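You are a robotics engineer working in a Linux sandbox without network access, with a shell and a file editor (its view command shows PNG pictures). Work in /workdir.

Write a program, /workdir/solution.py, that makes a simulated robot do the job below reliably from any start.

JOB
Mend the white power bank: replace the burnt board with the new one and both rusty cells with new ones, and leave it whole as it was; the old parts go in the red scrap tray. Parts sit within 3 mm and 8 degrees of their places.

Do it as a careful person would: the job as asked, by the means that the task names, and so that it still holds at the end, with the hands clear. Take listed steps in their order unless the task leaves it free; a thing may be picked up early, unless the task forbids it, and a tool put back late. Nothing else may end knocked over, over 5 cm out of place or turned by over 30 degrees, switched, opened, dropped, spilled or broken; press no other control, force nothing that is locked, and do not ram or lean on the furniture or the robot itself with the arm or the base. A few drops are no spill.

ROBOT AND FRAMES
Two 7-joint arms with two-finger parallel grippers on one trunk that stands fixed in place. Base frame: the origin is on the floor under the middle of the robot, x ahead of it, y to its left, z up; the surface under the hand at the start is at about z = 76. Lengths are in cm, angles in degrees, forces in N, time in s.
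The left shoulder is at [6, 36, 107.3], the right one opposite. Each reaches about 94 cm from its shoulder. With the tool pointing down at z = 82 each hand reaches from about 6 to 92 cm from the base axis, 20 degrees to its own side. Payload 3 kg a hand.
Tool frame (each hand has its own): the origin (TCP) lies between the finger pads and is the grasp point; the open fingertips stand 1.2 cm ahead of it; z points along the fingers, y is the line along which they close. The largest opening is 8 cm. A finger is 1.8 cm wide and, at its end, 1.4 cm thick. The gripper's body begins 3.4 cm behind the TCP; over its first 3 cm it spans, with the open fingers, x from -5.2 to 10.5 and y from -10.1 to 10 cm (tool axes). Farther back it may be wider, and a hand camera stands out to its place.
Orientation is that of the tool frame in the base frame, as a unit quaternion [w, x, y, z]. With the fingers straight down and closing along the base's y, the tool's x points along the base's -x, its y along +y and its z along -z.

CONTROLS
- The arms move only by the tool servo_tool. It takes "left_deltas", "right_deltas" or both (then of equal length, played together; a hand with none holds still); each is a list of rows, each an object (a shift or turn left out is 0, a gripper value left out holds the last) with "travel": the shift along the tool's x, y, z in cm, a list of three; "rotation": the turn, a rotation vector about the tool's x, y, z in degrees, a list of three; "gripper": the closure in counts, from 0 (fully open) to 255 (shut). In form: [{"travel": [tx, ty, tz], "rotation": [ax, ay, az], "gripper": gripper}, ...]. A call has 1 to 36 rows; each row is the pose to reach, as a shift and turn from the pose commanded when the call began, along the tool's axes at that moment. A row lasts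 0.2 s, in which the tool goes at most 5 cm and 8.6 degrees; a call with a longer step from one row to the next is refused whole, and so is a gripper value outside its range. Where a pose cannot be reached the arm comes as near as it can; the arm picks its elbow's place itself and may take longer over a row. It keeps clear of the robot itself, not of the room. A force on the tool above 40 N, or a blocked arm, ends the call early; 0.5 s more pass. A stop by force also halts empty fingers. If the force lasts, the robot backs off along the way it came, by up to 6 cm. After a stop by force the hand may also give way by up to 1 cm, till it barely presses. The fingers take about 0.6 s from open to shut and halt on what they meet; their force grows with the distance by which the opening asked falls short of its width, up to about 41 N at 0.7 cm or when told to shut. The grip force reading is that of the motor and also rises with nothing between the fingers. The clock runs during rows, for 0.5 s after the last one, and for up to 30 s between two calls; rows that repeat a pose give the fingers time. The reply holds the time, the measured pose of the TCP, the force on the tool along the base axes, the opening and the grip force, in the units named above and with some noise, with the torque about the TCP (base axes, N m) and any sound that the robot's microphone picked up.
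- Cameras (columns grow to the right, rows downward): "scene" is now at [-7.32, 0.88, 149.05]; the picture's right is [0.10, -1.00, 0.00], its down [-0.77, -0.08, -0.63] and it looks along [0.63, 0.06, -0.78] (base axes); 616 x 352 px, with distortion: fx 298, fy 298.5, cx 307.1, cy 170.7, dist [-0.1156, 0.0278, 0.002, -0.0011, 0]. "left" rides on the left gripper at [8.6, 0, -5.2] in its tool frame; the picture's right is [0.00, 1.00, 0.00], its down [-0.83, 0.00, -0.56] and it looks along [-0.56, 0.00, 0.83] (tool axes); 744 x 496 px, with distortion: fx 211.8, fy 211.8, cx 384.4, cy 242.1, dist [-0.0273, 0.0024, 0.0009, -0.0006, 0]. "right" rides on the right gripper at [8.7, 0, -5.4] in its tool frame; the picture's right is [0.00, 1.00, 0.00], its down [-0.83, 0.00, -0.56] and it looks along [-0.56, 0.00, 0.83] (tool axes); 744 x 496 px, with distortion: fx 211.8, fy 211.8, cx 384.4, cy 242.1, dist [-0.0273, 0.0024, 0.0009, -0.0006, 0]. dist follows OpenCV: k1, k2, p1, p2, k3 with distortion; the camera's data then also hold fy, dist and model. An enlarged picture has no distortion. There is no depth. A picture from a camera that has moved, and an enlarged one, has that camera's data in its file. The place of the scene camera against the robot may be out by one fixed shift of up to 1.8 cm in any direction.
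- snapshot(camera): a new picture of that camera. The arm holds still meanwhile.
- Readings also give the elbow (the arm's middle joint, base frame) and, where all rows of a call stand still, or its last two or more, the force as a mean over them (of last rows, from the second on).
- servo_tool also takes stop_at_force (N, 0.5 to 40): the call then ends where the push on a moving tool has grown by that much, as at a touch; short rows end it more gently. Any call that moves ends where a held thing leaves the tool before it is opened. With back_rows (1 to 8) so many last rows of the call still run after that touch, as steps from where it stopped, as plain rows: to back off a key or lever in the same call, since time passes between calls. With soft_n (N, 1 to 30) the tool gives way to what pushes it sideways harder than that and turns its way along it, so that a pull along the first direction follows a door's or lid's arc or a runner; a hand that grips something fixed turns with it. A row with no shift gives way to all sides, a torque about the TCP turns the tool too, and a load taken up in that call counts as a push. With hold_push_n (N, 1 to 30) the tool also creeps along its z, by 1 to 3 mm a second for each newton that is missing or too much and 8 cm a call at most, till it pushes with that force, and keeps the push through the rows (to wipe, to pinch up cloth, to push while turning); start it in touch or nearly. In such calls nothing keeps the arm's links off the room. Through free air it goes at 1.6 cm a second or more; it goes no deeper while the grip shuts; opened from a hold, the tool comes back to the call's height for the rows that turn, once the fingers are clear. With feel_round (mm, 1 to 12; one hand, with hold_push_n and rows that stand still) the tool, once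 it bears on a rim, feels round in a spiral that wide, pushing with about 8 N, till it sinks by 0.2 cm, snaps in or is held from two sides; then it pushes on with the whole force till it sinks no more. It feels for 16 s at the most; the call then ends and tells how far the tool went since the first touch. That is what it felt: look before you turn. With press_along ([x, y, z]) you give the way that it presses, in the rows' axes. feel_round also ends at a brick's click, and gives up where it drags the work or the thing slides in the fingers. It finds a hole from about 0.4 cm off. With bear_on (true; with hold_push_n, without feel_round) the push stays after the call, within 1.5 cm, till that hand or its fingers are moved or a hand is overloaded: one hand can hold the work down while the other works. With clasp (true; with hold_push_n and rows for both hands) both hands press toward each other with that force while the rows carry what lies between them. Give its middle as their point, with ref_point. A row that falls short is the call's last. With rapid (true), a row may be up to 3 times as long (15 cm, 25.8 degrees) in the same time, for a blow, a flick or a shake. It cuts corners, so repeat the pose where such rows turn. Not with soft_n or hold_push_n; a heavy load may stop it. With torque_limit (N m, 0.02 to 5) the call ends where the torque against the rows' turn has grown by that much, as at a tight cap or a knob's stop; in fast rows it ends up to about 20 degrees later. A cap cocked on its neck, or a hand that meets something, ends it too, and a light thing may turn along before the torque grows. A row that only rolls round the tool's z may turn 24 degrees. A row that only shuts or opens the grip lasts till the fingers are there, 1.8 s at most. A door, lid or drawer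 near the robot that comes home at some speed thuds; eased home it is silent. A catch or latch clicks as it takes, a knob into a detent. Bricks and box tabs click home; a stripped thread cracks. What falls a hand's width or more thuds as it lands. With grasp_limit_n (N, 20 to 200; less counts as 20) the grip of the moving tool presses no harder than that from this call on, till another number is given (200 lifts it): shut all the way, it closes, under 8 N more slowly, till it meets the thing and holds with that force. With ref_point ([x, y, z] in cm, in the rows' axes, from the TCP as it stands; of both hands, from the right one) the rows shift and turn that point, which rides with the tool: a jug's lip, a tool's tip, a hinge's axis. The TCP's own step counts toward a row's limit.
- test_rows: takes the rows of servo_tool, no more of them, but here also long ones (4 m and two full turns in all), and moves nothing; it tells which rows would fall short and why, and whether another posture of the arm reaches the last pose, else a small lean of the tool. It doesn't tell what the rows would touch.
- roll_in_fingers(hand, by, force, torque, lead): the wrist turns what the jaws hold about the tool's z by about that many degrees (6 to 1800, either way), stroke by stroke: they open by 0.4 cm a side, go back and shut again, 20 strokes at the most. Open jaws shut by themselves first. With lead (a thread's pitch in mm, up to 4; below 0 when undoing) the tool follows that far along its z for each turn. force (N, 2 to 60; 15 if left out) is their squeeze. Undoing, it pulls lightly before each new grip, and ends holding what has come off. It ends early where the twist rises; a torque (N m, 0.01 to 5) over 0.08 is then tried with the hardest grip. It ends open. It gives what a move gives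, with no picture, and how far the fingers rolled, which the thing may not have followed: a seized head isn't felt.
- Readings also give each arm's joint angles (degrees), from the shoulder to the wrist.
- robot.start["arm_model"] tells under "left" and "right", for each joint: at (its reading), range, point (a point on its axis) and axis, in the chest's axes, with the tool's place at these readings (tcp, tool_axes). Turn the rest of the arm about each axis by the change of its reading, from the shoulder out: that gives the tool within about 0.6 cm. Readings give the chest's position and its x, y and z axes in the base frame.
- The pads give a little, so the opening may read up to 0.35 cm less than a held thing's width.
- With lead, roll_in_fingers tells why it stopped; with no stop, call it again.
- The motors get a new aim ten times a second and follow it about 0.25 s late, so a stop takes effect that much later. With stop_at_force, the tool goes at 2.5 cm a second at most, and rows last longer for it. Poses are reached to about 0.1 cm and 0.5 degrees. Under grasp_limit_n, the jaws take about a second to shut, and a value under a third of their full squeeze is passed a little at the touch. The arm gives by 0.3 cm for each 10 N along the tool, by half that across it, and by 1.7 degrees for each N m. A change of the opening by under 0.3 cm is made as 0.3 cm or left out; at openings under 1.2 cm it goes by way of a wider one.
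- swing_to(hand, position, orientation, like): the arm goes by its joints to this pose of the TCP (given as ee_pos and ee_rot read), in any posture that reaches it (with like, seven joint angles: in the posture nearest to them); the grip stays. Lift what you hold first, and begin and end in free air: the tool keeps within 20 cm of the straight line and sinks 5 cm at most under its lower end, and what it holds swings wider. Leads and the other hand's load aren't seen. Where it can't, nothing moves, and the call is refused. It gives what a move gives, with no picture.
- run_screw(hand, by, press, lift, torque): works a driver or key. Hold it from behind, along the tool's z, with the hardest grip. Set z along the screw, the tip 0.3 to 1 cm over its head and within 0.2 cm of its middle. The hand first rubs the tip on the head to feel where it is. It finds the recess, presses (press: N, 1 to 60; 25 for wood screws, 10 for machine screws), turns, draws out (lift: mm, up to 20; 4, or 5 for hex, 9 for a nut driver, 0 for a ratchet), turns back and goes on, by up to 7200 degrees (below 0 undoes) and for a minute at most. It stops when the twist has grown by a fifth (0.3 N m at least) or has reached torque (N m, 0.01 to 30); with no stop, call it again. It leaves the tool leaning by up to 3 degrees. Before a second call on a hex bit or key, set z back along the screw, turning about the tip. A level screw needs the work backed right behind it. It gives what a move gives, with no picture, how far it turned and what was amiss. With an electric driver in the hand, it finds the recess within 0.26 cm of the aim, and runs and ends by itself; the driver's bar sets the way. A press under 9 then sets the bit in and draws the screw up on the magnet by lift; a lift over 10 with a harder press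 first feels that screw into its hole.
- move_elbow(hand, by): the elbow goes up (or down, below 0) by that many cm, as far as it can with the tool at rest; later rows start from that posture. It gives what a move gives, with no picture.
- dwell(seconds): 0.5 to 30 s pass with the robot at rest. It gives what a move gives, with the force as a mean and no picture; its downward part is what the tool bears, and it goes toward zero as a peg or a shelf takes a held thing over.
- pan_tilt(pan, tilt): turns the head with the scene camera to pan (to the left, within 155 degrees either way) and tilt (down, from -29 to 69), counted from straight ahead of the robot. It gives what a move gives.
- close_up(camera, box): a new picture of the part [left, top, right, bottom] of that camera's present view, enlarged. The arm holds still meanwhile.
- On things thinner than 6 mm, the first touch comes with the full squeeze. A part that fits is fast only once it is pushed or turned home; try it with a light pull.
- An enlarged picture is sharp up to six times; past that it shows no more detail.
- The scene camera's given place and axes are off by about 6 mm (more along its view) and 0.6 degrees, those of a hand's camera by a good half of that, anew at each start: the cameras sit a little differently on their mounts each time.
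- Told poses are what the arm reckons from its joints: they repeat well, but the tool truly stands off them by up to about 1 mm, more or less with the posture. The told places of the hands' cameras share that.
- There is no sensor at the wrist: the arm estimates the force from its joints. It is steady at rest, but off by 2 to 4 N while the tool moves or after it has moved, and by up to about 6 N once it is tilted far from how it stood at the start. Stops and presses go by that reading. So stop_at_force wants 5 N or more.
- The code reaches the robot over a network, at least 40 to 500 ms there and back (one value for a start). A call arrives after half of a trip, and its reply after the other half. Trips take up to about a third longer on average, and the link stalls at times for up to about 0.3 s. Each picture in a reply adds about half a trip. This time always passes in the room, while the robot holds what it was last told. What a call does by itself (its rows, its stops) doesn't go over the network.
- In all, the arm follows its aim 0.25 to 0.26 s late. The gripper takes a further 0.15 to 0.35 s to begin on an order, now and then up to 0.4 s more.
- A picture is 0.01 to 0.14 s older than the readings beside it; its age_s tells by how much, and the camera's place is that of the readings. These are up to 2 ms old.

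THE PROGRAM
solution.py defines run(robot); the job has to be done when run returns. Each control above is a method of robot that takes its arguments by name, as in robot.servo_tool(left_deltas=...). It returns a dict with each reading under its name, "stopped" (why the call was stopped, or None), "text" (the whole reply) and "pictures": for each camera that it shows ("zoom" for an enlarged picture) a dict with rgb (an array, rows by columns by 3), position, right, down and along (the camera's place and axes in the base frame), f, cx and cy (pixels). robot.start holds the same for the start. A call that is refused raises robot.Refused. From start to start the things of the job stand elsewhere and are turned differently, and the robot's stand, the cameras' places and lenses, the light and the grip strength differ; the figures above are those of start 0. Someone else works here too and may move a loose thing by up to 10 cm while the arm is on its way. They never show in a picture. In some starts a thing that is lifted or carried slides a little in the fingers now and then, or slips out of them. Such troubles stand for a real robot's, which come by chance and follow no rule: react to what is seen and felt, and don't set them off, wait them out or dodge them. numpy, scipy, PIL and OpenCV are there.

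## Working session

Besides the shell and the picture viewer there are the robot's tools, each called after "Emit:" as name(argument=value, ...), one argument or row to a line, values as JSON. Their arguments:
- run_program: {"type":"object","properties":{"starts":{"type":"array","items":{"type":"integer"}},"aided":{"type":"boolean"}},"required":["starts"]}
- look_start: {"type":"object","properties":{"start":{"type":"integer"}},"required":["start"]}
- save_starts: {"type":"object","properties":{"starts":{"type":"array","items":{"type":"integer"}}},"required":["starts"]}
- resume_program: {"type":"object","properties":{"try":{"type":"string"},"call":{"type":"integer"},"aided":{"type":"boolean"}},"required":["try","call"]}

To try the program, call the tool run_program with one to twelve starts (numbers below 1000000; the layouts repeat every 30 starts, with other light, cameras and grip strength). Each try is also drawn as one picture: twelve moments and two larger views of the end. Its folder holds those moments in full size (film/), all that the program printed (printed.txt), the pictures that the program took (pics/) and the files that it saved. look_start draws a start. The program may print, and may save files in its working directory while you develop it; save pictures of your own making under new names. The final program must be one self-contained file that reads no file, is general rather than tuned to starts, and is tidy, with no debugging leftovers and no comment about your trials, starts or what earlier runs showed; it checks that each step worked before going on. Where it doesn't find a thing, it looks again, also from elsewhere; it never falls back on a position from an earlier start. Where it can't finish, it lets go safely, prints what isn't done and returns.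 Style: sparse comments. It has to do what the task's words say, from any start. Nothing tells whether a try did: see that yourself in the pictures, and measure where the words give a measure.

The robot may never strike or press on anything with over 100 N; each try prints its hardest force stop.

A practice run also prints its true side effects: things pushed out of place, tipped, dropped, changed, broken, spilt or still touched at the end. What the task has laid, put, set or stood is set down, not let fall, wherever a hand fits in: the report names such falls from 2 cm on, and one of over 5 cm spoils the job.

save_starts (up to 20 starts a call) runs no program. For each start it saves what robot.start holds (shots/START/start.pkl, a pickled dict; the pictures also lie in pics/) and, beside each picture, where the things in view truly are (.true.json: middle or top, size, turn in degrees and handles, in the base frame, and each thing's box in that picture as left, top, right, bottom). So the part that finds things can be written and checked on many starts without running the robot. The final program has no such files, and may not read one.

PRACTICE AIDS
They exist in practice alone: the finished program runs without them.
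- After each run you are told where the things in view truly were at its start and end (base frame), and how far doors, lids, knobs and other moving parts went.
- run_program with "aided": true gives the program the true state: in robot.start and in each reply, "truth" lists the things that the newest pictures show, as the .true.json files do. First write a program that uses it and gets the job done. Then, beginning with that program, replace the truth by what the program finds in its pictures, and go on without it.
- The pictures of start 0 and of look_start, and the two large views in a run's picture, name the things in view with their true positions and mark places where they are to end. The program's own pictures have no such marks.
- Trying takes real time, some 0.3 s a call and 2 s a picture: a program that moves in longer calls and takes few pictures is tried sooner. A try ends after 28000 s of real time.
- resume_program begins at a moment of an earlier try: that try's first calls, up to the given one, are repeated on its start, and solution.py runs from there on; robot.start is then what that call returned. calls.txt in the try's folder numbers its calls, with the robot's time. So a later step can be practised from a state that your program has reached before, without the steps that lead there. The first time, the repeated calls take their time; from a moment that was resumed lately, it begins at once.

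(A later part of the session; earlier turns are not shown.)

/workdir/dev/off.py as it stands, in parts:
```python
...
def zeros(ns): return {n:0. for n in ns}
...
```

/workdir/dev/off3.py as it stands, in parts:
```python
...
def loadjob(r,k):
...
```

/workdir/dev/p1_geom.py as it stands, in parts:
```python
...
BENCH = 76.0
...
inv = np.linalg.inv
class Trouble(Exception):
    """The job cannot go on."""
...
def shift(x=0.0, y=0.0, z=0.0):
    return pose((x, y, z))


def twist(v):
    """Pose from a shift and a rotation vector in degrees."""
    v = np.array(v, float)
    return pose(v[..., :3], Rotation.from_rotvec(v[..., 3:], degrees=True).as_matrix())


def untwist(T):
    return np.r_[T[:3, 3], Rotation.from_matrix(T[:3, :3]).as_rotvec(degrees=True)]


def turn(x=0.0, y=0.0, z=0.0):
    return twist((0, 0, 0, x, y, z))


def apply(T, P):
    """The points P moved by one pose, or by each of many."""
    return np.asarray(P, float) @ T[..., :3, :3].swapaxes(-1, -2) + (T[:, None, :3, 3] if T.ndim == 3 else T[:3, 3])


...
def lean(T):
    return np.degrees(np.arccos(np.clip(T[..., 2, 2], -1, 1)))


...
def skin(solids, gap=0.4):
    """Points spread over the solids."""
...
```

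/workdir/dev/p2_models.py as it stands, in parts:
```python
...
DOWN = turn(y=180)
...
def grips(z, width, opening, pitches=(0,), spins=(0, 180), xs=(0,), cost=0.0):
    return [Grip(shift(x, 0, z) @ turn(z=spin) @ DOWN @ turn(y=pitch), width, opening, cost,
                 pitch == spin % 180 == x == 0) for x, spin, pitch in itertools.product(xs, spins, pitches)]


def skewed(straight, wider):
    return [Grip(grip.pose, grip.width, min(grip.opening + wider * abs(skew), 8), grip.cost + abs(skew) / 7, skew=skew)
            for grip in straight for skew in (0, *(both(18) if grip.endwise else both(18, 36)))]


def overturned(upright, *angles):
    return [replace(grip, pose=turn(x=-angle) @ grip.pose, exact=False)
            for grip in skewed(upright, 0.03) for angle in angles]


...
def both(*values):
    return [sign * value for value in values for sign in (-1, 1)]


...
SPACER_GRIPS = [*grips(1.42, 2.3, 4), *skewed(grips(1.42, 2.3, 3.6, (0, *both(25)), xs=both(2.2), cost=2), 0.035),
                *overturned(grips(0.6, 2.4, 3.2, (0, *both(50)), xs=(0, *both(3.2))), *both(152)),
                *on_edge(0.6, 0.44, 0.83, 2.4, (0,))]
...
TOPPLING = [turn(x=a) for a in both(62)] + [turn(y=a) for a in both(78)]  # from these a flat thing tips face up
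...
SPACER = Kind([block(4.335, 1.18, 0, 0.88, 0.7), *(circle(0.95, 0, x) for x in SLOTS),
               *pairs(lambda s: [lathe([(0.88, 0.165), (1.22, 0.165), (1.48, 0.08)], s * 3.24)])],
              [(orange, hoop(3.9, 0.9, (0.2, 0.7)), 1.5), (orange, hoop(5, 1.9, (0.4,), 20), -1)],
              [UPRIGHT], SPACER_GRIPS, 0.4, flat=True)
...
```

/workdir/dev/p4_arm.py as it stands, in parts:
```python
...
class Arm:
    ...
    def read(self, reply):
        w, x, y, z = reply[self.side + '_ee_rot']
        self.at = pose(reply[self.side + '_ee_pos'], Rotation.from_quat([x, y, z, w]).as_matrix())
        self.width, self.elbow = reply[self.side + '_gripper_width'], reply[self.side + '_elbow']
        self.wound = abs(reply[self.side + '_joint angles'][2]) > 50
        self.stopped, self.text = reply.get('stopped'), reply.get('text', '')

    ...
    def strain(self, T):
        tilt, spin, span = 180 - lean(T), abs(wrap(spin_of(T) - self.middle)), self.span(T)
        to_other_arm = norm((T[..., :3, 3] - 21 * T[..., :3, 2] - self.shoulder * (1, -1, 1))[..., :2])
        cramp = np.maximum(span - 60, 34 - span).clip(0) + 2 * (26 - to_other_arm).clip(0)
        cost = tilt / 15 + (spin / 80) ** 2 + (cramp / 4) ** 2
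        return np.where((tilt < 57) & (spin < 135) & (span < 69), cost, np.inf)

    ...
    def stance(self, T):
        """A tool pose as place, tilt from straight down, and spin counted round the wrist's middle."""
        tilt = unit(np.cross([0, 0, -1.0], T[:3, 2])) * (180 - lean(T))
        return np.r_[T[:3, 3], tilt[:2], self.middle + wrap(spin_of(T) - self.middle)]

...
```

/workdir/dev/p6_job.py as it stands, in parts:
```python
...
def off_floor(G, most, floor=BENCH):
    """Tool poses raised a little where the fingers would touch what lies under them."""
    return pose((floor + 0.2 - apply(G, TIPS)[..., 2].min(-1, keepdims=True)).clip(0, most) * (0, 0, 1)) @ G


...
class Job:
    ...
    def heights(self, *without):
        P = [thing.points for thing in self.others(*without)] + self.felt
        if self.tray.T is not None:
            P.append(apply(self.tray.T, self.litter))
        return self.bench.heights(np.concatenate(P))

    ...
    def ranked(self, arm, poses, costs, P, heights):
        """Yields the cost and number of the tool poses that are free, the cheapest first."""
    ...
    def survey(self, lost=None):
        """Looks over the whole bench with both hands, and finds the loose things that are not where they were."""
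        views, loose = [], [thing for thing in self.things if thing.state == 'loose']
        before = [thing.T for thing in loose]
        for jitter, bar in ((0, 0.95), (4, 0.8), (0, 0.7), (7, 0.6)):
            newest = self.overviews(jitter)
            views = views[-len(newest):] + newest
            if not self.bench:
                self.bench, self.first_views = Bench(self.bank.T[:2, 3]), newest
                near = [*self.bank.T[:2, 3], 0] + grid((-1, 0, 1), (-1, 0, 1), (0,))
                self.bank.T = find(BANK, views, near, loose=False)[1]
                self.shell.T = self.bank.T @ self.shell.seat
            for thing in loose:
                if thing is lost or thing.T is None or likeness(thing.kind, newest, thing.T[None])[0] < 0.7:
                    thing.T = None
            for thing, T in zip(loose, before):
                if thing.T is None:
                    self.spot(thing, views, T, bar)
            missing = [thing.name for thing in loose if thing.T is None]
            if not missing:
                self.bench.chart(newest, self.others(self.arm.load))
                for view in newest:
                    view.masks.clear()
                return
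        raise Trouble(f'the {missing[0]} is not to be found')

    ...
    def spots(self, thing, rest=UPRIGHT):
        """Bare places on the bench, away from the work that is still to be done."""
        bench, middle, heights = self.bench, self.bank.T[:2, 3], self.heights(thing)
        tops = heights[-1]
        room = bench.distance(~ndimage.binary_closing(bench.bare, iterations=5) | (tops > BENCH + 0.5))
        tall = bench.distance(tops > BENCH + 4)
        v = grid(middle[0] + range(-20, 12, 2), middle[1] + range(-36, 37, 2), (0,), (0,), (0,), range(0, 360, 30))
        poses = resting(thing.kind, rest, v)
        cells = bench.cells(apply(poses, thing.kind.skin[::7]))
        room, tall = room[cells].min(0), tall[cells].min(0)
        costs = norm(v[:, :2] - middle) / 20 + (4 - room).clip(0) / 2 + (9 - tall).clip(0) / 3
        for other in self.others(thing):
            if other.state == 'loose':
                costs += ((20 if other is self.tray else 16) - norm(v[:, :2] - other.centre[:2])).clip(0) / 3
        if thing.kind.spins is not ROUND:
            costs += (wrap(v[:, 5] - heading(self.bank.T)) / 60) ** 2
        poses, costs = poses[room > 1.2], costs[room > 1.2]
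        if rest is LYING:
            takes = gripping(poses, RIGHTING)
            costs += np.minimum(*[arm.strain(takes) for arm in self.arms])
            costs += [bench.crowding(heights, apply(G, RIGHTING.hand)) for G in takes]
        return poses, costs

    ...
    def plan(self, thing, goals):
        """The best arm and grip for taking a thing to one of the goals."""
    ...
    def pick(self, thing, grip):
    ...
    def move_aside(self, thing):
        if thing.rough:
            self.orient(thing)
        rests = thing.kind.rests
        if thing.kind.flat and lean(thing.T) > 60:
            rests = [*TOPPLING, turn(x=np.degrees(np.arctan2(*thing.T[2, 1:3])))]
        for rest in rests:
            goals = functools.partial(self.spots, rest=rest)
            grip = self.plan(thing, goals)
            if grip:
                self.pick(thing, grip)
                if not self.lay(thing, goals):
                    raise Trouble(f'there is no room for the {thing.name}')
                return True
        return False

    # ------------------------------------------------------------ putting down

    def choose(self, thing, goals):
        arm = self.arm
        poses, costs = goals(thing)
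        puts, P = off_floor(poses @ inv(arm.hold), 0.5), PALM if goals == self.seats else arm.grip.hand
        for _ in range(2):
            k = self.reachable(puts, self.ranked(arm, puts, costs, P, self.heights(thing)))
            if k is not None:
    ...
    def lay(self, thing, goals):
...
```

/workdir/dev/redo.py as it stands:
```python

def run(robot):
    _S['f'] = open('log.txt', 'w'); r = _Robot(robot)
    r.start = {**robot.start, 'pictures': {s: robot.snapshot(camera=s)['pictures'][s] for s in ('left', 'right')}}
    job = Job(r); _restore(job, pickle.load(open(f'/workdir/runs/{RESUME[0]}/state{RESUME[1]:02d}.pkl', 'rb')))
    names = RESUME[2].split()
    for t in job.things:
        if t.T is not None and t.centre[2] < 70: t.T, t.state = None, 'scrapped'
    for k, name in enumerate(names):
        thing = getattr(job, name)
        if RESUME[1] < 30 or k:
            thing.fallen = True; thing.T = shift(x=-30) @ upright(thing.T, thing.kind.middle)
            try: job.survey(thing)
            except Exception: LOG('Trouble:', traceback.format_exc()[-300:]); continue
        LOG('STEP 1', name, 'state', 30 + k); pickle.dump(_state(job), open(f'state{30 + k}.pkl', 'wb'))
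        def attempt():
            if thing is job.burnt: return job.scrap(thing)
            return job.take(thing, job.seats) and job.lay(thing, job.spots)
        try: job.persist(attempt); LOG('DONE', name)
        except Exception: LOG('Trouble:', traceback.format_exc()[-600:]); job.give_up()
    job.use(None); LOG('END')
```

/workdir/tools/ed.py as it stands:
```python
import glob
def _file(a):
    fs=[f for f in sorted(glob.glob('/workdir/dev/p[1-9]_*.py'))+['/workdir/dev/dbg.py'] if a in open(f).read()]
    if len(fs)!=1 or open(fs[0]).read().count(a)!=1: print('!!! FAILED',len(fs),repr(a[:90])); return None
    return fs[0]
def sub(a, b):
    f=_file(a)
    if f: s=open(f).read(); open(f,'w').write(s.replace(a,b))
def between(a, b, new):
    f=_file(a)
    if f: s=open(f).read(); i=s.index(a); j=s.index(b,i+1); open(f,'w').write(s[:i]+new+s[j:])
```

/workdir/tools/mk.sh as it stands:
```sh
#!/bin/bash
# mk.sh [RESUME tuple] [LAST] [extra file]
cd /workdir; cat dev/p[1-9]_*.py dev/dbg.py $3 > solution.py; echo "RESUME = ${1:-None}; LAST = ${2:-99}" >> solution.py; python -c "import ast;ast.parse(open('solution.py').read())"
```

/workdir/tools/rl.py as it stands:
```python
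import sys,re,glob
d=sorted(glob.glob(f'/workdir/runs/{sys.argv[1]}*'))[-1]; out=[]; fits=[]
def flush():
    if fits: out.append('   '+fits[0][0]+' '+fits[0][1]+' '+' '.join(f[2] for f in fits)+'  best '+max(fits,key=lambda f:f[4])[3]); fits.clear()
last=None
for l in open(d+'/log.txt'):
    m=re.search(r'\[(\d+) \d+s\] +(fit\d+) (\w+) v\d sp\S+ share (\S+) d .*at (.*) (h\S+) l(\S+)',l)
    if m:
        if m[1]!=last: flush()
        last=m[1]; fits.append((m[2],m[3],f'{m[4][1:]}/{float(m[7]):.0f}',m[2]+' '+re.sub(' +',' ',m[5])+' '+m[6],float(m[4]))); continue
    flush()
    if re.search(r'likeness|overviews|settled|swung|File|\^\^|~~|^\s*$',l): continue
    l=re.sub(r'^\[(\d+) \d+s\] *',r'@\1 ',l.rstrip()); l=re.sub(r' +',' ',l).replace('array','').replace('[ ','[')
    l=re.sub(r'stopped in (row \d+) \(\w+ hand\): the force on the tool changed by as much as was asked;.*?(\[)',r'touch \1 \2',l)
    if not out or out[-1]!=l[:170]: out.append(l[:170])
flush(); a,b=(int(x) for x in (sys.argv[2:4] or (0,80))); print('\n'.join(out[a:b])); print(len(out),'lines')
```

```bash
cd /workdir && python - <<'EOF'
exec(open('tools/ed.py').read())
sub("""            missing = [thing.name for thing in loose if thing.T is None]
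            if not missing:""","""            missing = [thing for thing in loose if thing.T is None]
            for thing in missing:
                thing.fallen = True
            if not missing:""")
sub("raise Trouble(f'the {missing[0]} is not to be found')","raise Trouble(f'the {missing[0].name} is not to be found')")
EOF
tools/mk.sh "('036_start200',23,'spacer')" 99 dev/redo.py
```

```text
(no output)
```

Emit:
resume_program(
  try="036_start200",
  call=259,
)

```text
start 200: the program ran to its end; ended at 1102 s after 283 calls; force stops 0; side effects: pb spacer on the floor; picture: runs/043_start200/film.png
truly, at the start (base frame, cm): green cell middle [49.8, -27.2, 79.2], turned -166.0 degrees; green cell middle [59.9, -19.2, 79.2], turned -161.0 degrees; new board middle [40.7, -12.5, 76.8], turned 150.0 degrees; white outer shell middle [50.0, 1.0, 83.5], turned -90.0 degrees; burnt board middle [50.0, 1.0, 86.4], turned -90.0 degrees; scrap top [50.0, 19.5, 76.4], turned -90.0 degrees; new parts stand middle [49.2, -16.1, 76.7], turned -83.0 degrees; alcohol dish middle [69.0, -23.0, 84.4], slid to -0.0 (shut 0.0, open 0.7); alcohol dispenser middle [69.0, -23.0, 79.7], turned 90.0 degrees; blue bench vice middle [50.9, 1.0, 78.0], turned -90.0 degrees; glue tin lid middle [69.0, -13.0, 77.7], turned 90.0 degrees; tool pot middle [69.5, -3.8, 80.9], turned 90.0 degrees; tin of ultraviolet glue middle [69.0, -13.0, 77.0], turned 90.0 degrees; warming plate dial middle [68.0, 25.8, 79.1], turned to -90.0 degrees (shut -90.0, open 90.0); warming plate key middle [68.6, 20.2, 79.3], slid to -0.0 (shut 0.0, open 0.2); red scrap tray middle [50.0, 19.5, 77.2], turned -90.0 degrees
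truly, at the end (base frame, cm): green cell middle [49.8, -27.2, 79.2], turned -166.0 degrees; green cell middle [50.0, 2.1, 82.0], turned -90.0 degrees; green cell middle [59.9, -19.2, 79.2], turned -161.0 degrees; green cell middle [50.0, -2.1, 82.0], turned -90.0 degrees; orange cell spacer middle [29.1, 14.5, 0.7], turned 5.0 degrees; new board middle [50.8, 16.2, 77.0], turned -169.0 degrees; white outer shell middle [38.0, -15.0, 79.8], turned -90.0 degrees; burnt board middle [63.9, 12.6, 76.6], turned -165.0 degrees; rusty cell middle [50.0, 4.2, 82.0], turned -90.0 degrees; rusty cell middle [50.0, 0.0, 82.0], turned -90.0 degrees; scrap top [50.0, 19.5, 76.4], turned -90.0 degrees; ultraviolet lamp box key middle [68.7, 48.0, 77.9], slid to -0.0 (shut 0.0, open 0.2); ultraviolet box lid middle [75.1, 55.0, 82.1], turned to -0.0 degrees (shut 0.0, open 100.0); red scrap tray middle [50.0, 19.5, 77.2], turned -90.0 degrees; blue back cover middle [71.5, -45.1, 76.1], turned -2.0 degrees; alcohol dish middle [69.0, -23.0, 84.4], slid to -0.0 (shut 0.0, open 0.7)
truly, parts that move: alcohol dish slides from 0 (shut) to 7 (open) mm: -0 at the start, -0 to -0 on the way, -0 at the end; warming plate dial turns from -90 (shut) to 90 (open) degrees: -90 at the start, -90 to -90 on the way, -90 at the end; warming plate key slides from 0 (shut) to 2 (open) mm: -0 at the start, -0 to -0 on the way, -0 at the end; cell charger key slides from 0 (shut) to 2 (open) mm: -0 at the start, -0 to -0 on the way, -0 at the end; ultraviolet lamp box key slides from 0 (shut) to 2 (open) mm: -0 at the start, -0 to -0 on the way, -0 at the end; screen cleaner spray trigger turns from 0 (shut) to 20 (open) degrees: -0 at the start, -0 to -0 on the way, -0 at the end; ultraviolet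 box lid turns from 0 (shut) to 100 (open) degrees: -0 at the start, -0 to -0 on the way, -0 at the end
```

```bash
cd /workdir && python tools/rl.py 043 | cut -c1-200
```

```text
@285 find SPACER 1.37 (([54.64, 9.4 , 76.78]), 'h155 l0')
@285 find BOARD 0.46 (([68.82, 8.54, 77.84]), 'h87 l17')
@311 find SPACER 1.34 (([54.53, 9.38, 76.95]), 'h-24 l8')
@311 find BOARD 0.46 (([68.89, 8.6 , 77.85]), 'h-91 l11')
@311 find BOARD_BACK 1.13 (([52.04, 13.78, 78.95]), 'h-135 l38')
@311 STEP 1 spacer state 30
   fit001 SPACER .62/10 .60/9 .70/8 .58/10  best fit003 [54.49 9.25 75.85] h-24.8
   fit005 SPACER .51/9 .50/8 .52/8 .52/7 .39/12 .60/26 .53/16 .51/32 .58/83 .62/84 .73/152 .74/152 .74/152 .43/176 .43/173 .43/164 .53/98 .53/98 .48/96 .51/48 .63/28 .71/28  best fit016 [54.42 9.78 77
@315 plan spacer left None None
@317 plan spacer left (([-3.2 , 0.53, 0. , -0. ]), 2.4, 18) [57.32 8.42 77.96 0.43 0.1 -6.96]
   fit027 SPACER .92/152  best fit027 [54.41 9.78 77.38] h-25.0
   fit028 SPACER .86/152  best fit028 [54.4 9.77 77.37] h-24.9
@325 jaws 0 -> 0.94 [57.62 8.49 78.85]
@327 LOST spacer in pick line 1357
@327 RECOVER spacer loose
@355 find SPACER 1.40 (([54.23, 9.04, 76.94]), 'h170 l4')
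@355 find BOARD 0.48 (([68.88, 8.7 , 77.88]), 'h87 l10')
@355 find BOARD_BACK 1.14 (([52.02, 13.84, 78.91]), 'h-138 l37')
   fit029 SPACER .74/3  best fit029 [54.09 8.95 76.85] h-10.5
   fit030 SPACER .55/7 .60/2 .52/8 .54/8 .68/4 .64/4 .62/28 .53/55 .53/91 .54/85 .94/152 .94/152 .94/153 .60/167 .53/164 .50/152 .56/104 .56/87 .53/95 .89/28 .89/28 .89/28  best fit040 [54.05 9.22 77.
@362 plan spacer left None None
@365 test_rows: right hand would fall short: row 4, 5 (row 4: joint 7 at its end (1 is at the shoulder); short by 2.7 cm and 56.0 degrees; another posture of the arm reac
@367 plan spacer left (([-3.2 , 0.53, 0. , -0. ]), 2.4, 0) [57.19 8.63 77.94 0.43 -0.33 -10.47]
   fit052 SPACER .92/152  best fit052 [54.07 9.21 77.39] h-10.5
   fit053 SPACER .92/152  best fit053 [54.06 9.23 77.37] h-10.5
@374 jaws 0 -> 0.96 [57.32 8.51 78.53]
@376 LOST spacer in pick line 1357
@376 RECOVER spacer loose
@404 find SPACER 1.39 (([54.29, 9.25, 77.01]), 'h-11 l10')
@404 find BOARD 0.46 (([68.87, 8.7 , 77.84]), 'h88 l11')
@404 find BOARD_BACK 1.13 (([52.05, 13.78, 78.97]), 'h47 l38')
   fit054 SPACER .83/9  best fit054 [54.28 9.22 77.03] h-9.6
   fit055 SPACER .63/9 .63/9 .64/9 .88/28 .88/28 .64/10 .54/2 .55/25 .59/24 .58/89 .64/90 .89/153 .89/153 .89/153 .58/158 .48/178 .44/161 .50/156 .61/98 .56/98 .51/34 .88/28  best fit066 [54.22 9.51 7
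@410 plan spacer left None None
@412 plan spacer left (([-3.2 , 0.53, 0. , -0. ]), 2.4, 0) [57.37 8.97 77.97 0.56 -0.39 -9.51]
   fit077 SPACER .92/153  best fit077 [54.3 9.45 77.3 ] h-9.6
   fit078 SPACER .89/152  best fit078 [54.23 9.49 77.36] h-9.6
@420 jaws 0 -> 2.35 [57.38 8.95 77.92]
@421 picked spacer w 2.35 hold [-0. 0. -0.03 0. -0.11 0. ]
   fit079 SPACER .90/152 .89/152  best fit079 [54.2 9.66 85.6 ] h-9.0
@423 hold True [0.03 0.19 -0.04 0.06 -0.63 -0.41] w 2.35
@424 choose (([36.17, 1.8 , 77.91, 0.63, -0.68, -90.41]), 'lean 153')
   fit081 SPACER .83/153 .80/153  best fit081 [36.37 5.04 89.64] h-90.2
@427 hold True [0.03 0.18 -0.04 -0. -0.73 -0.24] w 2.35
@429 servo_tool {'stop_at_force': 7} STOP: stopped in row 3 (left hand): the held thing left the tool; the commanded pose is now the measured one [] [36.17, 1.84, 82.03] 
@432 LOST spacer in lower line 1367
@432 RECOVER spacer loose
@433 servo_tool {} STOP: None ['heard: thud, thud'] [36.19, 1.79, 77.54] F [1.3, -2.1, -0.1] w 7.95
@460 find SPACER 0.42 (([47.7 , 0.42, 81.03]), 'h90 l3')
@460 find BOARD 0.48 (([68.92, 8.88, 77.79]), 'h90 l11')
@460 find BOARD_BACK 0.52 (([50.96, 16.22, 76.85]), 'h10 l0')
@486 find SPACER 0.66 (([65.68, -41.12, 76.85]), 'h89 l5')
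@486 find BOARD 0.46 (([68.88, 8.67, 77.83]), 'h88 l11')
@486 find BOARD_BACK 0.52 (([68.93, 6.96, 77.47]), 'h93 l4')
@512 find SPACER 0.67 (([65.78, -41.53, 76.81]), 'h-90 l3')
@512 find BOARD 0.46 (([68.8 , 8.7 , 77.88]), 'h87 l13')
@512 find BOARD_BACK 0.52 (([68.8 , 6.91, 77.62]), 'h92 l5')
@538 find SPACER 0.69 (([65.8 , -40.9 , 76.85]), 'h89 l4')
@538 find BOARD 0.43 (([69.03, 8.95, 77.67]), 'h-96 l11')
@538 find BOARD_BACK 0.51 (([68.96, 9.01, 77.25]), 'h100 l14')
@538 Trouble: Traceback (most recent call last):
 try: job.persist(attempt); LOG('DONE', name)
 self.recover(lost[-1])
 try: r = f(self, *a, **k)
 self.survey(thing)
 raise Trouble(f'the {missing[0].name} is not to be found')
<run_path>.Trouble: the new board is not to be found
@540 END
68 lines
```

```bash
cd /workdir && python - <<'EOF'
exec(open('tools/ed.py').read())
sub("*overturned(grips(0.6, 2.4, 3.2, (0, *both(50)), xs=(0, *both(3.2))), *both(152)),","*overturned(grips(0, 2.4, 3.2, (0, *both(50)), xs=(0, *both(2.8))), *both(152)),")
EOF
tools/mk.sh "('043_start200',30,'spacer')" 99 dev/redo.py
```

```text
(no output)
```

Emit:
resume_program(
  try="043_start200",
  call=311,
)

```text
start 200: the program ran to its end; ended at 780 s after 63 calls; force stops 0; side effects: none; picture: runs/044_start200/film.png
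truly, at the start (base frame, cm): green cell middle [49.8, -27.2, 79.2], turned -166.0 degrees; green cell middle [59.9, -19.2, 79.2], turned -161.0 degrees; new board middle [40.7, -12.5, 76.8], turned 150.0 degrees; white outer shell middle [50.0, 1.0, 83.5], turned -90.0 degrees; burnt board middle [50.0, 1.0, 86.4], turned -90.0 degrees; scrap top [50.0, 19.5, 76.4], turned -90.0 degrees; new parts stand middle [49.2, -16.1, 76.7], turned -83.0 degrees; alcohol dish middle [69.0, -23.0, 84.4], slid to -0.0 (shut 0.0, open 0.7); alcohol dispenser middle [69.0, -23.0, 79.7], turned 90.0 degrees; blue bench vice middle [50.9, 1.0, 78.0], turned -90.0 degrees; glue tin lid middle [69.0, -13.0, 77.7], turned 90.0 degrees; tool pot middle [69.5, -3.8, 80.9], turned 90.0 degrees; tin of ultraviolet glue middle [69.0, -13.0, 77.0], turned 90.0 degrees; warming plate dial middle [68.0, 25.8, 79.1], turned to -90.0 degrees (shut -90.0, open 90.0); warming plate key middle [68.6, 20.2, 79.3], slid to -0.0 (shut 0.0, open 0.2); red scrap tray middle [50.0, 19.5, 77.2], turned -90.0 degrees
truly, at the end (base frame, cm): green cell middle [49.8, -27.2, 79.2], turned -166.0 degrees; green cell middle [50.0, 2.1, 82.0], turned -90.0 degrees; green cell middle [59.9, -19.2, 79.2], turned -161.0 degrees; green cell middle [50.0, -2.1, 82.0], turned -90.0 degrees; orange cell spacer middle [41.3, -44.7, 76.7], turned -176.0 degrees; new board middle [51.6, 13.5, 78.4], turned -137.0 degrees; white outer shell middle [38.0, -15.0, 79.8], turned -90.0 degrees; burnt board middle [63.9, 12.6, 76.6], turned -165.0 degrees; rusty cell middle [50.0, 4.2, 82.0], turned -90.0 degrees; rusty cell middle [50.0, 0.0, 82.0], turned -90.0 degrees; scrap top [50.0, 19.5, 76.4], turned -90.0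 degrees; ultraviolet lamp box key middle [68.7, 48.0, 77.9], slid to -0.0 (shut 0.0, open 0.2); ultraviolet box lid middle [75.1, 55.0, 82.1], turned to -0.0 degrees (shut 0.0, open 100.0); red scrap tray middle [50.0, 19.5, 77.2], turned -90.0 degrees; blue back cover middle [71.5, -45.1, 76.1], turned -2.0 degrees; alcohol dish middle [69.0, -23.0, 84.4], slid to -0.0 (shut 0.0, open 0.7)
truly, parts that move: alcohol dish slides from 0 (shut) to 7 (open) mm: -0 at the start, -0 to -0 on the way, -0 at the end; warming plate dial turns from -90 (shut) to 90 (open) degrees: -90 at the start, -90 to -90 on the way, -90 at the end; warming plate key slides from 0 (shut) to 2 (open) mm: -0 at the start, -0 to -0 on the way, -0 at the end; cell charger key slides from 0 (shut) to 2 (open) mm: -0 at the start, -0 to -0 on the way, -0 at the end; ultraviolet lamp box key slides from 0 (shut) to 2 (open) mm: -0 at the start, -0 to -0 on the way, -0 at the end; screen cleaner spray trigger turns from 0 (shut) to 20 (open) degrees: -0 at the start, -0 to -0 on the way, -0 at the end; ultraviolet box lid turns from 0 (shut) to 100 (open) degrees: -0 at the start, -0 to -0 on the way, -0 at the end
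```

```bash
cd /workdir && python tools/rl.py 044 | cut -c1-170
```

```text
@311 STEP 1 spacer state 30
   fit001 SPACER .71/8 .67/8 .71/8 .80/6  best fit004 [54.61 9.48 74.91] h-24.9
   fit005 SPACER .61/6 .64/6 .63/6 .63/2 .70/6 .64/3 .66/3 .47/38 .53/82 .56/84 .51/150 .53/150 .73/152 .49/172 .41/176 .44/164 .35/155 .38/94 .58/96 .58/30 .74/28 .59/8 
@315 plan spacer left None None
@317 plan spacer left (([-2.8, 0. , 0. , -0. ]), 2.4, 18) [56.98 8.61 77.45 0.52 0.06 -6.95]
   fit027 SPACER .93/152  best fit027 [54.43 9.76 77.37] h-25.0
   fit028 SPACER .84/152  best fit028 [54.4 9.76 77.36] h-25.0
@325 jaws 0 -> 2.35 [57.02 8.54 77.46]
@326 picked spacer w 2.35 hold [0.09 0. 0.1 0. 0.15 -0. ]
   fit029 SPACER .40/152 .36/152 .90/151 .91/151  best fit032 [53.75 9.16 85.59] h-7.3
@328 hold False [0.47 0.22 0.09 1.12 0.76 0.37] w 2.35
@329 choose (([36.16, 1.76, 77.44, -0.76, -1.64, -89.63]), 'lean 153')
   fit033 SPACER .45/154 .81/154  best fit034 [36.37 4.98 89.61] h-90.0
@332 hold True [0.47 0.19 0.08 0.15 0.65 0.55] w 2.34
@335 servo_tool {'stop_at_force': 6} STOP: touch row 11 [] [36.21, 1.8, 77.43] F [2.3, -1.4, 0.8] w 2.34
@335 lower short 0.00 [0.04 0.03 -0. -0.22 -0.07 0.06]
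   fit035 SPACER .96/153  best fit035 [36.5 5.01 77.32] h-89.3
@338 plan spacer left None None
@343 plan spacer right (([2.8 , -0. , -126.87, 31.63]), 2.4, 36) [36.46 7.81 77.56 -39.91 -30.3 126.48]
   fit036 SPACER .98/152  best fit036 [36.49 4.91 77.39] h-89.4
   fit037 SPACER .96/152  best fit037 [36.53 4.91 77.37] h-89.4
@350 servo_tool {'stop_at_force': 7} STOP: touch row 2 [] [36.48, 7.84, 78.28] F [-0.1, -0.6, 1.2] w 4.27
@352 jaws 0 -> 2.37 [36.48 7.68 77.59]
@353 picked spacer w 2.37 hold [-0.19 0. 0.14 0. 0.1 0. ]
   fit038 SPACER .24/152 .43/152 .50/153 .68/150  best fit041 [37.66 6.46 80.35] h-53.2
@355 hold False [-0.84 -0.23 -0.7 -0.78 -0.21 -1.62] w 2.37
@360 choose None
 if attempt():
 return job.take(thing, job.seats) and job.lay(thing, job.spots)
 if norm(other.centre - thing.centre) < 14 and self.move_aside(other):
 raise Trouble(f'there is no room for the {thing.name}')
<run_path>.Trouble: there is no room for the spacer
   fit042 SPACER .31/125 .32/119 .33/114 .39/119 .94/125 .95/124  best fit047 [ 39.72 -48.25 103.87] h-179.1
@361 hold False [0.48 -0.24 0.94 -0.66 -0.39 -1.69] w 2.37
@363 choose None
   fit048 SPACER .40/124 .40/123 .94/124 .93/124  best fit050 [ 39.73 -48.25 103.87] h-178.9
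@364 hold True [0.48 -0.24 0.94 -0.82 -0.25 -1.88] w 2.37
@366 choose None
@368 lower short -0.04 [-0.16 0.03 0.04 0.11 -0. 0. ]
@372 END
40 lines
```

```bash
cd /workdir && grep -n "test_rows" runs/044_start200/log.txt | cut -c1-330; cat > dev/t27.py <<'EOF'
exec(open('/workdir/dev/off3.py').read())
job=loadjob('044_start200',30); th=job.spacer; arm=job.arms[0]
th.T=shift(36.53,4.91,77.37)@turn(z=-89.4)@turn(x=152)
for g in SPACER.grips:
    v=untwist(inv(DOWN)@g.pose)[[0,2,4,5]]
    if abs(v-[2.8,0,-126.87,31.63]).max()<0.1 and g.skew==36: break
print(g.skew,untwist(g.pose))
for dv in (np.zeros(6),np.array([-0.84,-0.23,-0.7,-0.78,-0.21,-1.62])):
  hold=twist(dv)@inv(g.pose)
  for rest in TOPPLING:
    poses,costs=job.spots(th,rest); puts=off_floor(poses@inv(hold),0.5)
    r=list(itertools.islice(job.ranked(arm,puts,costs,g.hand,job.heights(th)),40))
    print(untwist(rest)[3:],(180-lean(puts)).min(),np.isfinite(arm.strain(puts)).sum(),len(r),r and (r[0][0],arm.stance(puts[r[0][1]])))
EOF
python dev/t27.py
```

```text
36 [-2.8    0.     0.    26.186 48.975 12.211]
[-62.   0.   0.] 122.20127319697156 0 0 []
[62.  0.  0.] 90.00000000000001 0 0 []
[  0. -78.   0.] 150.1468828306946 0 0 []
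[ 0. 78.  0.] 50.8535520759028 1046 40 (np.float64(8.837905127101477), array([ 36.724,   1.027,  82.979, -19.788, -46.846, -30.13 ]))
[-62.   0.   0.] 122.54589302562721 0 0 []
[62.  0.  0.] 89.22307450893568 0 0 []
[  0. -78.   0.] 150.20136692359833 0 0 []
[ 0. 78.  0.] 50.5404745377231 1048 0 []
```

```bash
cd /workdir && python - <<'EOF'
exec(open('tools/ed.py').read())
between("        for rest in rests:\n            goals = functools.partial(self.spots, rest=rest)","    # ------------------------------------------------------------ putting down","""        ways = [functools.partial(self.spots, rest=rest) for rest in rests]
        for goals in ways:
            grip = self.plan(thing, goals)
            if grip:
                self.pick(thing, grip)
                if not (self.lay(thing, goals) or self.lay(thing, ways[-1])):
                    raise Trouble(f'there is no room for the {thing.name}')
                return True
        return False

""")
sub("for grip in skewed(upright, 0.03) for angle in angles]","for grip in skewed(upright, 0.03) for angle in angles if abs(grip.skew) < 20]")
EOF
tools/mk.sh "('043_start200',30,'spacer')" 99 dev/redo.py
```

```text
(no output)
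```

Emit:
resume_program(
  try="043_start200",
  call=311,
)

```text
start 200: the program ran to its end; ended at 1235 s after 278 calls; force stops 0; side effects: none; picture: runs/045_start200/film.png
truly, at the start (base frame, cm): green cell middle [49.8, -27.2, 79.2], turned -166.0 degrees; green cell middle [59.9, -19.2, 79.2], turned -161.0 degrees; new board middle [40.7, -12.5, 76.8], turned 150.0 degrees; white outer shell middle [50.0, 1.0, 83.5], turned -90.0 degrees; burnt board middle [50.0, 1.0, 86.4], turned -90.0 degrees; scrap top [50.0, 19.5, 76.4], turned -90.0 degrees; new parts stand middle [49.2, -16.1, 76.7], turned -83.0 degrees; alcohol dish middle [69.0, -23.0, 84.4], slid to -0.0 (shut 0.0, open 0.7); alcohol dispenser middle [69.0, -23.0, 79.7], turned 90.0 degrees; blue bench vice middle [50.9, 1.0, 78.0], turned -90.0 degrees; glue tin lid middle [69.0, -13.0, 77.7], turned 90.0 degrees; tool pot middle [69.5, -3.8, 80.9], turned 90.0 degrees; tin of ultraviolet glue middle [69.0, -13.0, 77.0], turned 90.0 degrees; warming plate dial middle [68.0, 25.8, 79.1], turned to -90.0 degrees (shut -90.0, open 90.0); warming plate key middle [68.6, 20.2, 79.3], slid to -0.0 (shut 0.0, open 0.2); red scrap tray middle [50.0, 19.5, 77.2], turned -90.0 degrees
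truly, at the end (base frame, cm): green cell middle [49.8, -27.2, 79.2], turned -166.0 degrees; green cell middle [50.0, 2.1, 82.0], turned -90.0 degrees; green cell middle [59.9, -19.2, 79.2], turned -161.0 degrees; green cell middle [50.0, -2.1, 82.0], turned -90.0 degrees; orange cell spacer middle [12.6, -13.2, 5.3], turned -134.0 degrees; new board middle [51.6, 13.5, 78.4], turned -136.0 degrees; white outer shell middle [38.0, -15.0, 79.8], turned -90.0 degrees; burnt board middle [63.9, 12.6, 76.6], turned -165.0 degrees; rusty cell middle [50.0, 4.2, 82.0], turned -90.0 degrees; rusty cell middle [50.0, 0.0, 82.0], turned -90.0 degrees; scrap top [50.0, 19.5, 76.4], turned -90.0 degrees; ultraviolet lamp box key middle [68.7, 48.0, 77.9], slid to -0.0 (shut 0.0, open 0.2); ultraviolet box lid middle [75.1, 55.0, 82.1], turned to -0.0 degrees (shut 0.0, open 100.0); red scrap tray middle [50.0, 19.5, 77.2], turned -90.0 degrees; blue back cover middle [71.5, -45.1, 76.1], turned -2.0 degrees; alcohol dish middle [69.0, -23.0, 84.4], slid to -0.0 (shut 0.0, open 0.7)
truly, parts that move: alcohol dish slides from 0 (shut) to 7 (open) mm: -0 at the start, -0 to -0 on the way, -0 at the end; warming plate dial turns from -90 (shut) to 90 (open) degrees: -90 at the start, -90 to -90 on the way, -90 at the end; warming plate key slides from 0 (shut) to 2 (open) mm: -0 at the start, -0 to -0 on the way, -0 at the end; cell charger key slides from 0 (shut) to 2 (open) mm: -0 at the start, -0 to -0 on the way, -0 at the end; ultraviolet lamp box key slides from 0 (shut) to 2 (open) mm: -0 at the start, -0 to -0 on the way, -0 at the end; ultraviolet box lid turns from 0 (shut) to 100 (open) degrees: -0 at the start, -0 to -0 on the way, -0 at the end; screen cleaner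 spray trigger turns from 0 (shut) to 20 (open) degrees: -0 at the start, -0 to -0 on the way, -0 at the end
```

```bash
cd /workdir && python tools/rl.py 045 14 90 | cut -c1-150
```

```text
@335 servo_tool {'stop_at_force': 6} STOP: touch row 10 [] [36.27, 1.61, 77.41] F [1.3, -0.9, 0.6] w 2.37
@335 lower short -0.02 [0.02 0.08 0.02 -0.16 0.05 0.16]
   fit030 SPACER .96/153  best fit030 [36.51 5.04 77.33] h-90.0
@338 plan spacer left None None
@343 plan spacer right (([2.8 , -0. , -126.87, 31.63]), 2.4, 0) [36.51 7.84 77.56 -50.23 -0.47 89.76]
   fit031 SPACER .98/153  best fit031 [36.47 4.95 77.38] h-90.1
   fit032 SPACER .97/152  best fit032 [36.51 4.93 77.37] h-90.1
@350 jaws 0 -> 2.4 [36.56 7.78 77.6 ]
@351 picked spacer w 2.4 hold [-0.16 0. 0.2 -0. 0.11 -0. ]
   fit033 SPACER .52/152 .61/152  best fit034 [36.65 4.85 80.11] h-90.2
@353 hold False [-0.45 -0.12 0.54 0. 2.82 -0.02] w 2.4
@354 choose (([36.15, 1.46, 82.95, -21.26, -49.26, -30.32]), 'lean 78')
   fit035 SPACER .54/78 .55/79 .91/74 .90/74  best fit037 [36.98 1.22 83.35] h-4.1
@358 hold False [-0.03 -0.23 0.16 -1.54 -1.47 -0.32] w 2.4
@359 choose (([36.71, 1.29, 83.08, -20.54, -44.72, -31.08]), 'lean 78')
   fit039 SPACER .75/78 .70/79  best fit039 [37.4 1.07 83.36] h-1.1
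@361 hold True [-0.05 -0.18 0.16 -0.19 -1.31 0.32] w 2.4
@364 servo_tool {'stop_at_force': 6} STOP: touch row 10 [] [36.68, 1.3, 83.03] F [1.3, 0.3, 2.5] w 2.4
@364 lower short -0.04 [0.04 0.05 0.02 -0.04 -0.03 0.07]
@366 servo_tool {} STOP: None ['heard: thud'] [36.7, 1.27, 86.98] F [0.9, -0.9, -0.6] w 3.2
   fit041 SPACER .18/78 .19/81  best fit042 [37.35 1.55 81.39] h-14.5
@367 LOST spacer in lay line 1486
@367 RECOVER spacer loose
@398 find SPACER 0.62 (([76.08, -44.59, 76.82]), 'h-90 l4')
@398 find BOARD 0.47 (([68.8 , 8.57, 77.98]), 'h86 l11')
@398 find BOARD_BACK 1.15 (([52.06, 13.81, 78.91]), 'h-133 l38')
@424 find SPACER 0.82 (([66.19, -38.44, 76.8 ]), 'h-98 l1')
@424 find BOARD 0.46 (([68.86, 8.71, 77.9 ]), 'h88 l10')
@424 find BOARD_BACK 1.14 (([51.91, 13.74, 79.01]), 'h44 l38')
   fit043 SPACER .52/4 .39/1 .36/1 .53/0  best fit046 [ 66.28 -37.5 77.58] h91.0
   fit047 SPACER .41/4 .49/0 .46/1 .33/7 .45/6 .45/7 .55/10 .41/65 .44/69 .47/90 .43/125 .40/140 .41/175 .38/177 .46/170 .40/163 .38/115 .47/94 .60/81
@428 plan spacer right None None
@430 plan spacer right (([-0. , -0.44, 0. , 0. ]), 0.83, 0.0) [65.48 -37.47 77.86 -1.78 8.6 89.98]
   fit069 SPACER .68/82 .70/80 .72/82 .69/82  best fit071 [ 65.89 -37.68 77.48] h90.0
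   fit073 SPACER .61/83 .53/82 .59/82 .57/83  best fit073 [ 66.07 -38.17 77.28] h90.8
@439 jaws 0 -> 0.0 [65.67 -38.09 77.88]
@441 LOST spacer in pick line 1357
@441 RECOVER spacer loose
@469 find SPACER 0.52 (([75.71, -44.59, 77.22]), 'h-86 l5')
@469 find BOARD 0.46 (([68.85, 8.58, 77.89]), 'h85 l15')
@469 find BOARD_BACK 1.14 (([51.98, 13.83, 78.95]), 'h-138 l38')
@495 find SPACER 0.84 (([66.19, -38.57, 76.83]), 'h79 l2')
@495 find BOARD 0.45 (([68.97, 8.54, 77.74]), 'h86 l14')
@495 find BOARD_BACK 1.15 (([51.99, 13.76, 78.96]), 'h43 l38')
   fit077 SPACER .55/2 .38/2 .58/2 .59/13  best fit080 [ 66.19 -37.2 76.66] h89.4
   fit081 SPACER .41/9 .31/12 .41/3 .46/9 .43/13 .39/17 .39/52 .40/54 .41/82 .50/98 .34/138 .30/150 .25/162 .38/164 .42/164 .33/124 .29/122 .43/96 .52
@499 LOST spacer in examine line 1201
@499 RECOVER spacer loose
@526 find SPACER 0.49 (([75.85, -44.94, 77. ]), 'h89 l4')
@526 find BOARD 0.43 (([68.91, 7.07, 77.88]), 'h92 l6')
@526 find BOARD_BACK 1.13 (([51.93, 13.63, 79.15]), 'h45 l39')
@552 find SPACER 0.78 (([66.19, -38.53, 76.82]), 'h-101 l2')
@552 find BOARD 0.44 (([68.78, 8.53, 77.97]), 'h-95 l12')
@552 find BOARD_BACK 1.15 (([51.94, 13.79, 78.95]), 'h41 l38')
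@578 find SPACER 0.78 (([76.08, -44.68, 76.8 ]), 'h89 l2')
@578 find BOARD 0.45 (([68.88, 8.65, 77.84]), 'h91 l10')
@578 find BOARD_BACK 1.14 (([52. , 13.8, 78.9]), 'h41 l37')
   fit103 SPACER .58/4 .53/2 .58/2 .66/11  best fit106 [ 76.35 -44.34 75.77] h88.5
   fit107 SPACER .56/13 .53/10 .56/12 .44/8 .50/17 .51/15 .51/17 .46/45 .50/84 .59/95 .46/118 .42/144 .43/167 .44/164 .44/163 .43/166 .42/111 .57/85 .
@584 plan spacer right None None
@584 Trouble: Traceback (most recent call last):
 try: job.persist(attempt); LOG('DONE', name)
 if attempt():
 return job.take(thing, job.seats) and job.lay(thing, job.spots)
 raise Trouble(f'there is no way to take the {thing.name}')
<run_path>.Trouble: there is no way to take the spacer
@587 END
81 lines
```

```bash
cd /workdir && python - <<'EOF'
exec(open('tools/ed.py').read())
sub("""        cells = bench.cells(apply(poses, thing.kind.skin[::7]))
        room, tall""","""        P = apply(poses, thing.kind.skin[::7])
        if thing.kind.flat:  # it needs room to tip over, too
            P = np.concatenate([P, P - 1.4 * (P[..., 2:] - BENCH) * poses[:, None, :3, 2]], 1)
        cells = bench.cells(P)
        room, tall""")
EOF
tools/mk.sh "('043_start200',30,'spacer')" 99 dev/redo.py
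```

```text
(no output)
```

Emit:
resume_program(
  try="043_start200",
  call=311,
)

```text
start 200: the program ran to its end; ended at 904 s after 117 calls; force stops 0; side effects: none; picture: runs/046_start200/film.png
truly, at the start (base frame, cm): green cell middle [49.8, -27.2, 79.2], turned -166.0 degrees; green cell middle [59.9, -19.2, 79.2], turned -161.0 degrees; new board middle [40.7, -12.5, 76.8], turned 150.0 degrees; white outer shell middle [50.0, 1.0, 83.5], turned -90.0 degrees; burnt board middle [50.0, 1.0, 86.4], turned -90.0 degrees; scrap top [50.0, 19.5, 76.4], turned -90.0 degrees; new parts stand middle [49.2, -16.1, 76.7], turned -83.0 degrees; alcohol dish middle [69.0, -23.0, 84.4], slid to -0.0 (shut 0.0, open 0.7); alcohol dispenser middle [69.0, -23.0, 79.7], turned 90.0 degrees; blue bench vice middle [50.9, 1.0, 78.0], turned -90.0 degrees; glue tin lid middle [69.0, -13.0, 77.7], turned 90.0 degrees; tool pot middle [69.5, -3.8, 80.9], turned 90.0 degrees; tin of ultraviolet glue middle [69.0, -13.0, 77.0], turned 90.0 degrees; warming plate dial middle [68.0, 25.8, 79.1], turned to -90.0 degrees (shut -90.0, open 90.0); warming plate key middle [68.6, 20.2, 79.3], slid to -0.0 (shut 0.0, open 0.2); red scrap tray middle [50.0, 19.5, 77.2], turned -90.0 degrees
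truly, at the end (base frame, cm): green cell middle [49.8, -27.2, 79.2], turned -166.0 degrees; green cell middle [50.0, 2.1, 82.0], turned -90.0 degrees; green cell middle [59.9, -19.2, 79.2], turned -161.0 degrees; green cell middle [50.0, -2.1, 82.0], turned -90.0 degrees; orange cell spacer middle [36.0, 5.1, 76.7], turned -90.0 degrees; new board middle [51.6, 13.5, 78.4], turned -137.0 degrees; white outer shell middle [38.0, -15.0, 79.8], turned -90.0 degrees; burnt board middle [63.9, 12.6, 76.6], turned -165.0 degrees; rusty cell middle [50.0, 4.2, 82.0], turned -90.0 degrees; rusty cell middle [50.0, 0.0, 82.0], turned -90.0 degrees; scrap top [50.0, 19.5, 76.4], turned -90.0 degrees; ultraviolet lamp box key middle [68.7, 48.0, 77.9], slid to -0.0 (shut 0.0, open 0.2); ultraviolet box lid middle [75.1, 55.0, 82.1], turned to -0.0 degrees (shut 0.0, open 100.0); red scrap tray middle [50.0, 19.5, 77.2], turned -90.0 degrees; blue back cover middle [71.5, -45.1, 76.1], turned -2.0 degrees; alcohol dish middle [69.0, -23.0, 84.4], slid to -0.0 (shut 0.0, open 0.7)
truly, parts that move: alcohol dish slides from 0 (shut) to 7 (open) mm: -0 at the start, -0 to -0 on the way, -0 at the end; warming plate dial turns from -90 (shut) to 90 (open) degrees: -90 at the start, -90 to -90 on the way, -90 at the end; warming plate key slides from 0 (shut) to 2 (open) mm: -0 at the start, -0 to -0 on the way, -0 at the end; cell charger key slides from 0 (shut) to 2 (open) mm: -0 at the start, -0 to -0 on the way, -0 at the end; ultraviolet lamp box key slides from 0 (shut) to 2 (open) mm: -0 at the start, -0 to -0 on the way, -0 at the end; ultraviolet box lid turns from 0 (shut) to 100 (open) degrees: -0 at the start, -0 to -0 on the way, -0 at the end; screen cleaner spray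 trigger turns from 0 (shut) to 20 (open) degrees: -0 at the start, -0 to -0 on the way, -0 at the end
```

```bash
cd /workdir && python tools/rl.py 046 14 90 | cut -c1-150
```

```text
@336 servo_tool {'stop_at_force': 6} STOP: touch row 11 [] [36.3, 1.69, 77.41] F [0.7, -1.7, 1.6] w 2.35
@336 lower short 0.00 [0.04 0.11 -0. -0.19 0.07 0.06]
   fit035 SPACER .96/153  best fit035 [36.5 5.05 77.33] h-89.9
@339 plan spacer left None None
@344 plan spacer right (([2.8 , -0. , -126.87, 31.63]), 2.4, 0) [36.5 7.85 77.56 -50.25 -0.5 89.79]
   fit036 SPACER .97/152  best fit036 [36.48 4.98 77.39] h-90.1
   fit037 SPACER .96/152  best fit037 [36.49 4.95 77.36] h-90.0
@351 jaws 0 -> 2.42 [36.53 7.82 77.64]
@352 picked spacer w 2.4 hold [-0.2 0. 0.25 0. -0.16 -0. ]
   fit038 SPACER .51/152 .50/152 .94/152 .96/152  best fit041 [36.67 4.92 80.42] h-91.8
@354 hold True [-0.17 -0.23 0.25 -1.54 -0.64 0.99] w 2.4
@355 choose (([39.12, -36. , 83.02, 40.9 , 28.85, 120.17]), 'lean 78')
   fit042 SPACER .53/79 .52/80 .88/78 .92/78  best fit045 [ 38.71 -35.31 90.9 ] h149.9
@358 hold True [-0.15 -0.23 0.25 -1.8 -0.9 0.36] w 2.4
@361 servo_tool {'stop_at_force': 6} STOP: touch row 11 [] [39.17, -35.96, 82.95] F [2.2, 2.1, 0.8] w 2.4
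@361 lower short -0.09 [0.07 -0.07 0.05 0.12 0.05 0.04]
   fit046 SPACER .24/78 .21/76  best fit046 [ 38.93 -35.16 80.11] h163.5
@364 LOST spacer in lay line 1489
@364 RECOVER spacer loose
@394 find SPACER 1.24 (([41.73, -37.1 , 76.8 ]), 'h145 l1')
@394 find BOARD 0.46 (([68.67, 8.59, 78.11]), 'h85 l10')
@394 find BOARD_BACK 1.15 (([52.08, 13.83, 78.95]), 'h44 l38')
   fit048 SPACER .92/0  best fit048 [ 41.75 -37.53 75.98] h144.7
   fit049 SPACER .92/0 .92/0 .90/1 .72/7 .46/43 .46/88 .40/97 .35/145 .34/146 .50/180 .51/180 .50/179 .42/173 .33/135 .41/92 .39/83 .50/35 .89/2 .92/0
@402 plan spacer right (([-0. , -1.42, -0. , -180. ]), 2.3, 0.0) [41.75 -37.55 77.42 0.06 0.07 -35.26]
   fit068 SPACER .91/1  best fit068 [ 41.74 -37.54 75.95] h144.8
   fit069 SPACER .90/0  best fit069 [ 41.74 -37.52 75.95] h144.7
@410 jaws 0 -> 2.3 [41.76 -37.49 77.44]
@411 picked spacer w 2.3 hold [0.01 0. 0.07 0. -0.11 0. ]
   fit070 SPACER .89/0 .89/0  best fit070 [ 41.75 -37.5 79.03] h144.7
@413 hold True [-0.01 -0.01 0.02 0.02 -0.26 0.14] w 2.3
@414 choose (([36.02, 5.02, 77.44, -0.26, 0.02, 90.14]), 'lean 0')
   fit072 SPACER .88/0 .88/0  best fit072 [36.03 5.05 86.74] h-90.0
@417 hold True [-0.01 -0. 0.18 0.01 -0.16 -0. ] w 2.29
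@420 servo_tool {'stop_at_force': 6} STOP: touch row 11 [] [36.06, 5.03, 77.56] F [0.4, -0.1, 2.3] w 2.29
@420 lower short -0.04 [-0.01 -0.03 0.04 0.01 0.01 -0.09]
   fit074 SPACER .94/0  best fit074 [36.05 5.05 75.97] h-90.0
@423 DONE spacer
@426 END
53 lines
```

```bash
cd /workdir && tools/mk.sh "('036_start186',23,'spacer board')" 99 dev/redo.py
```

```text
(no output)
```

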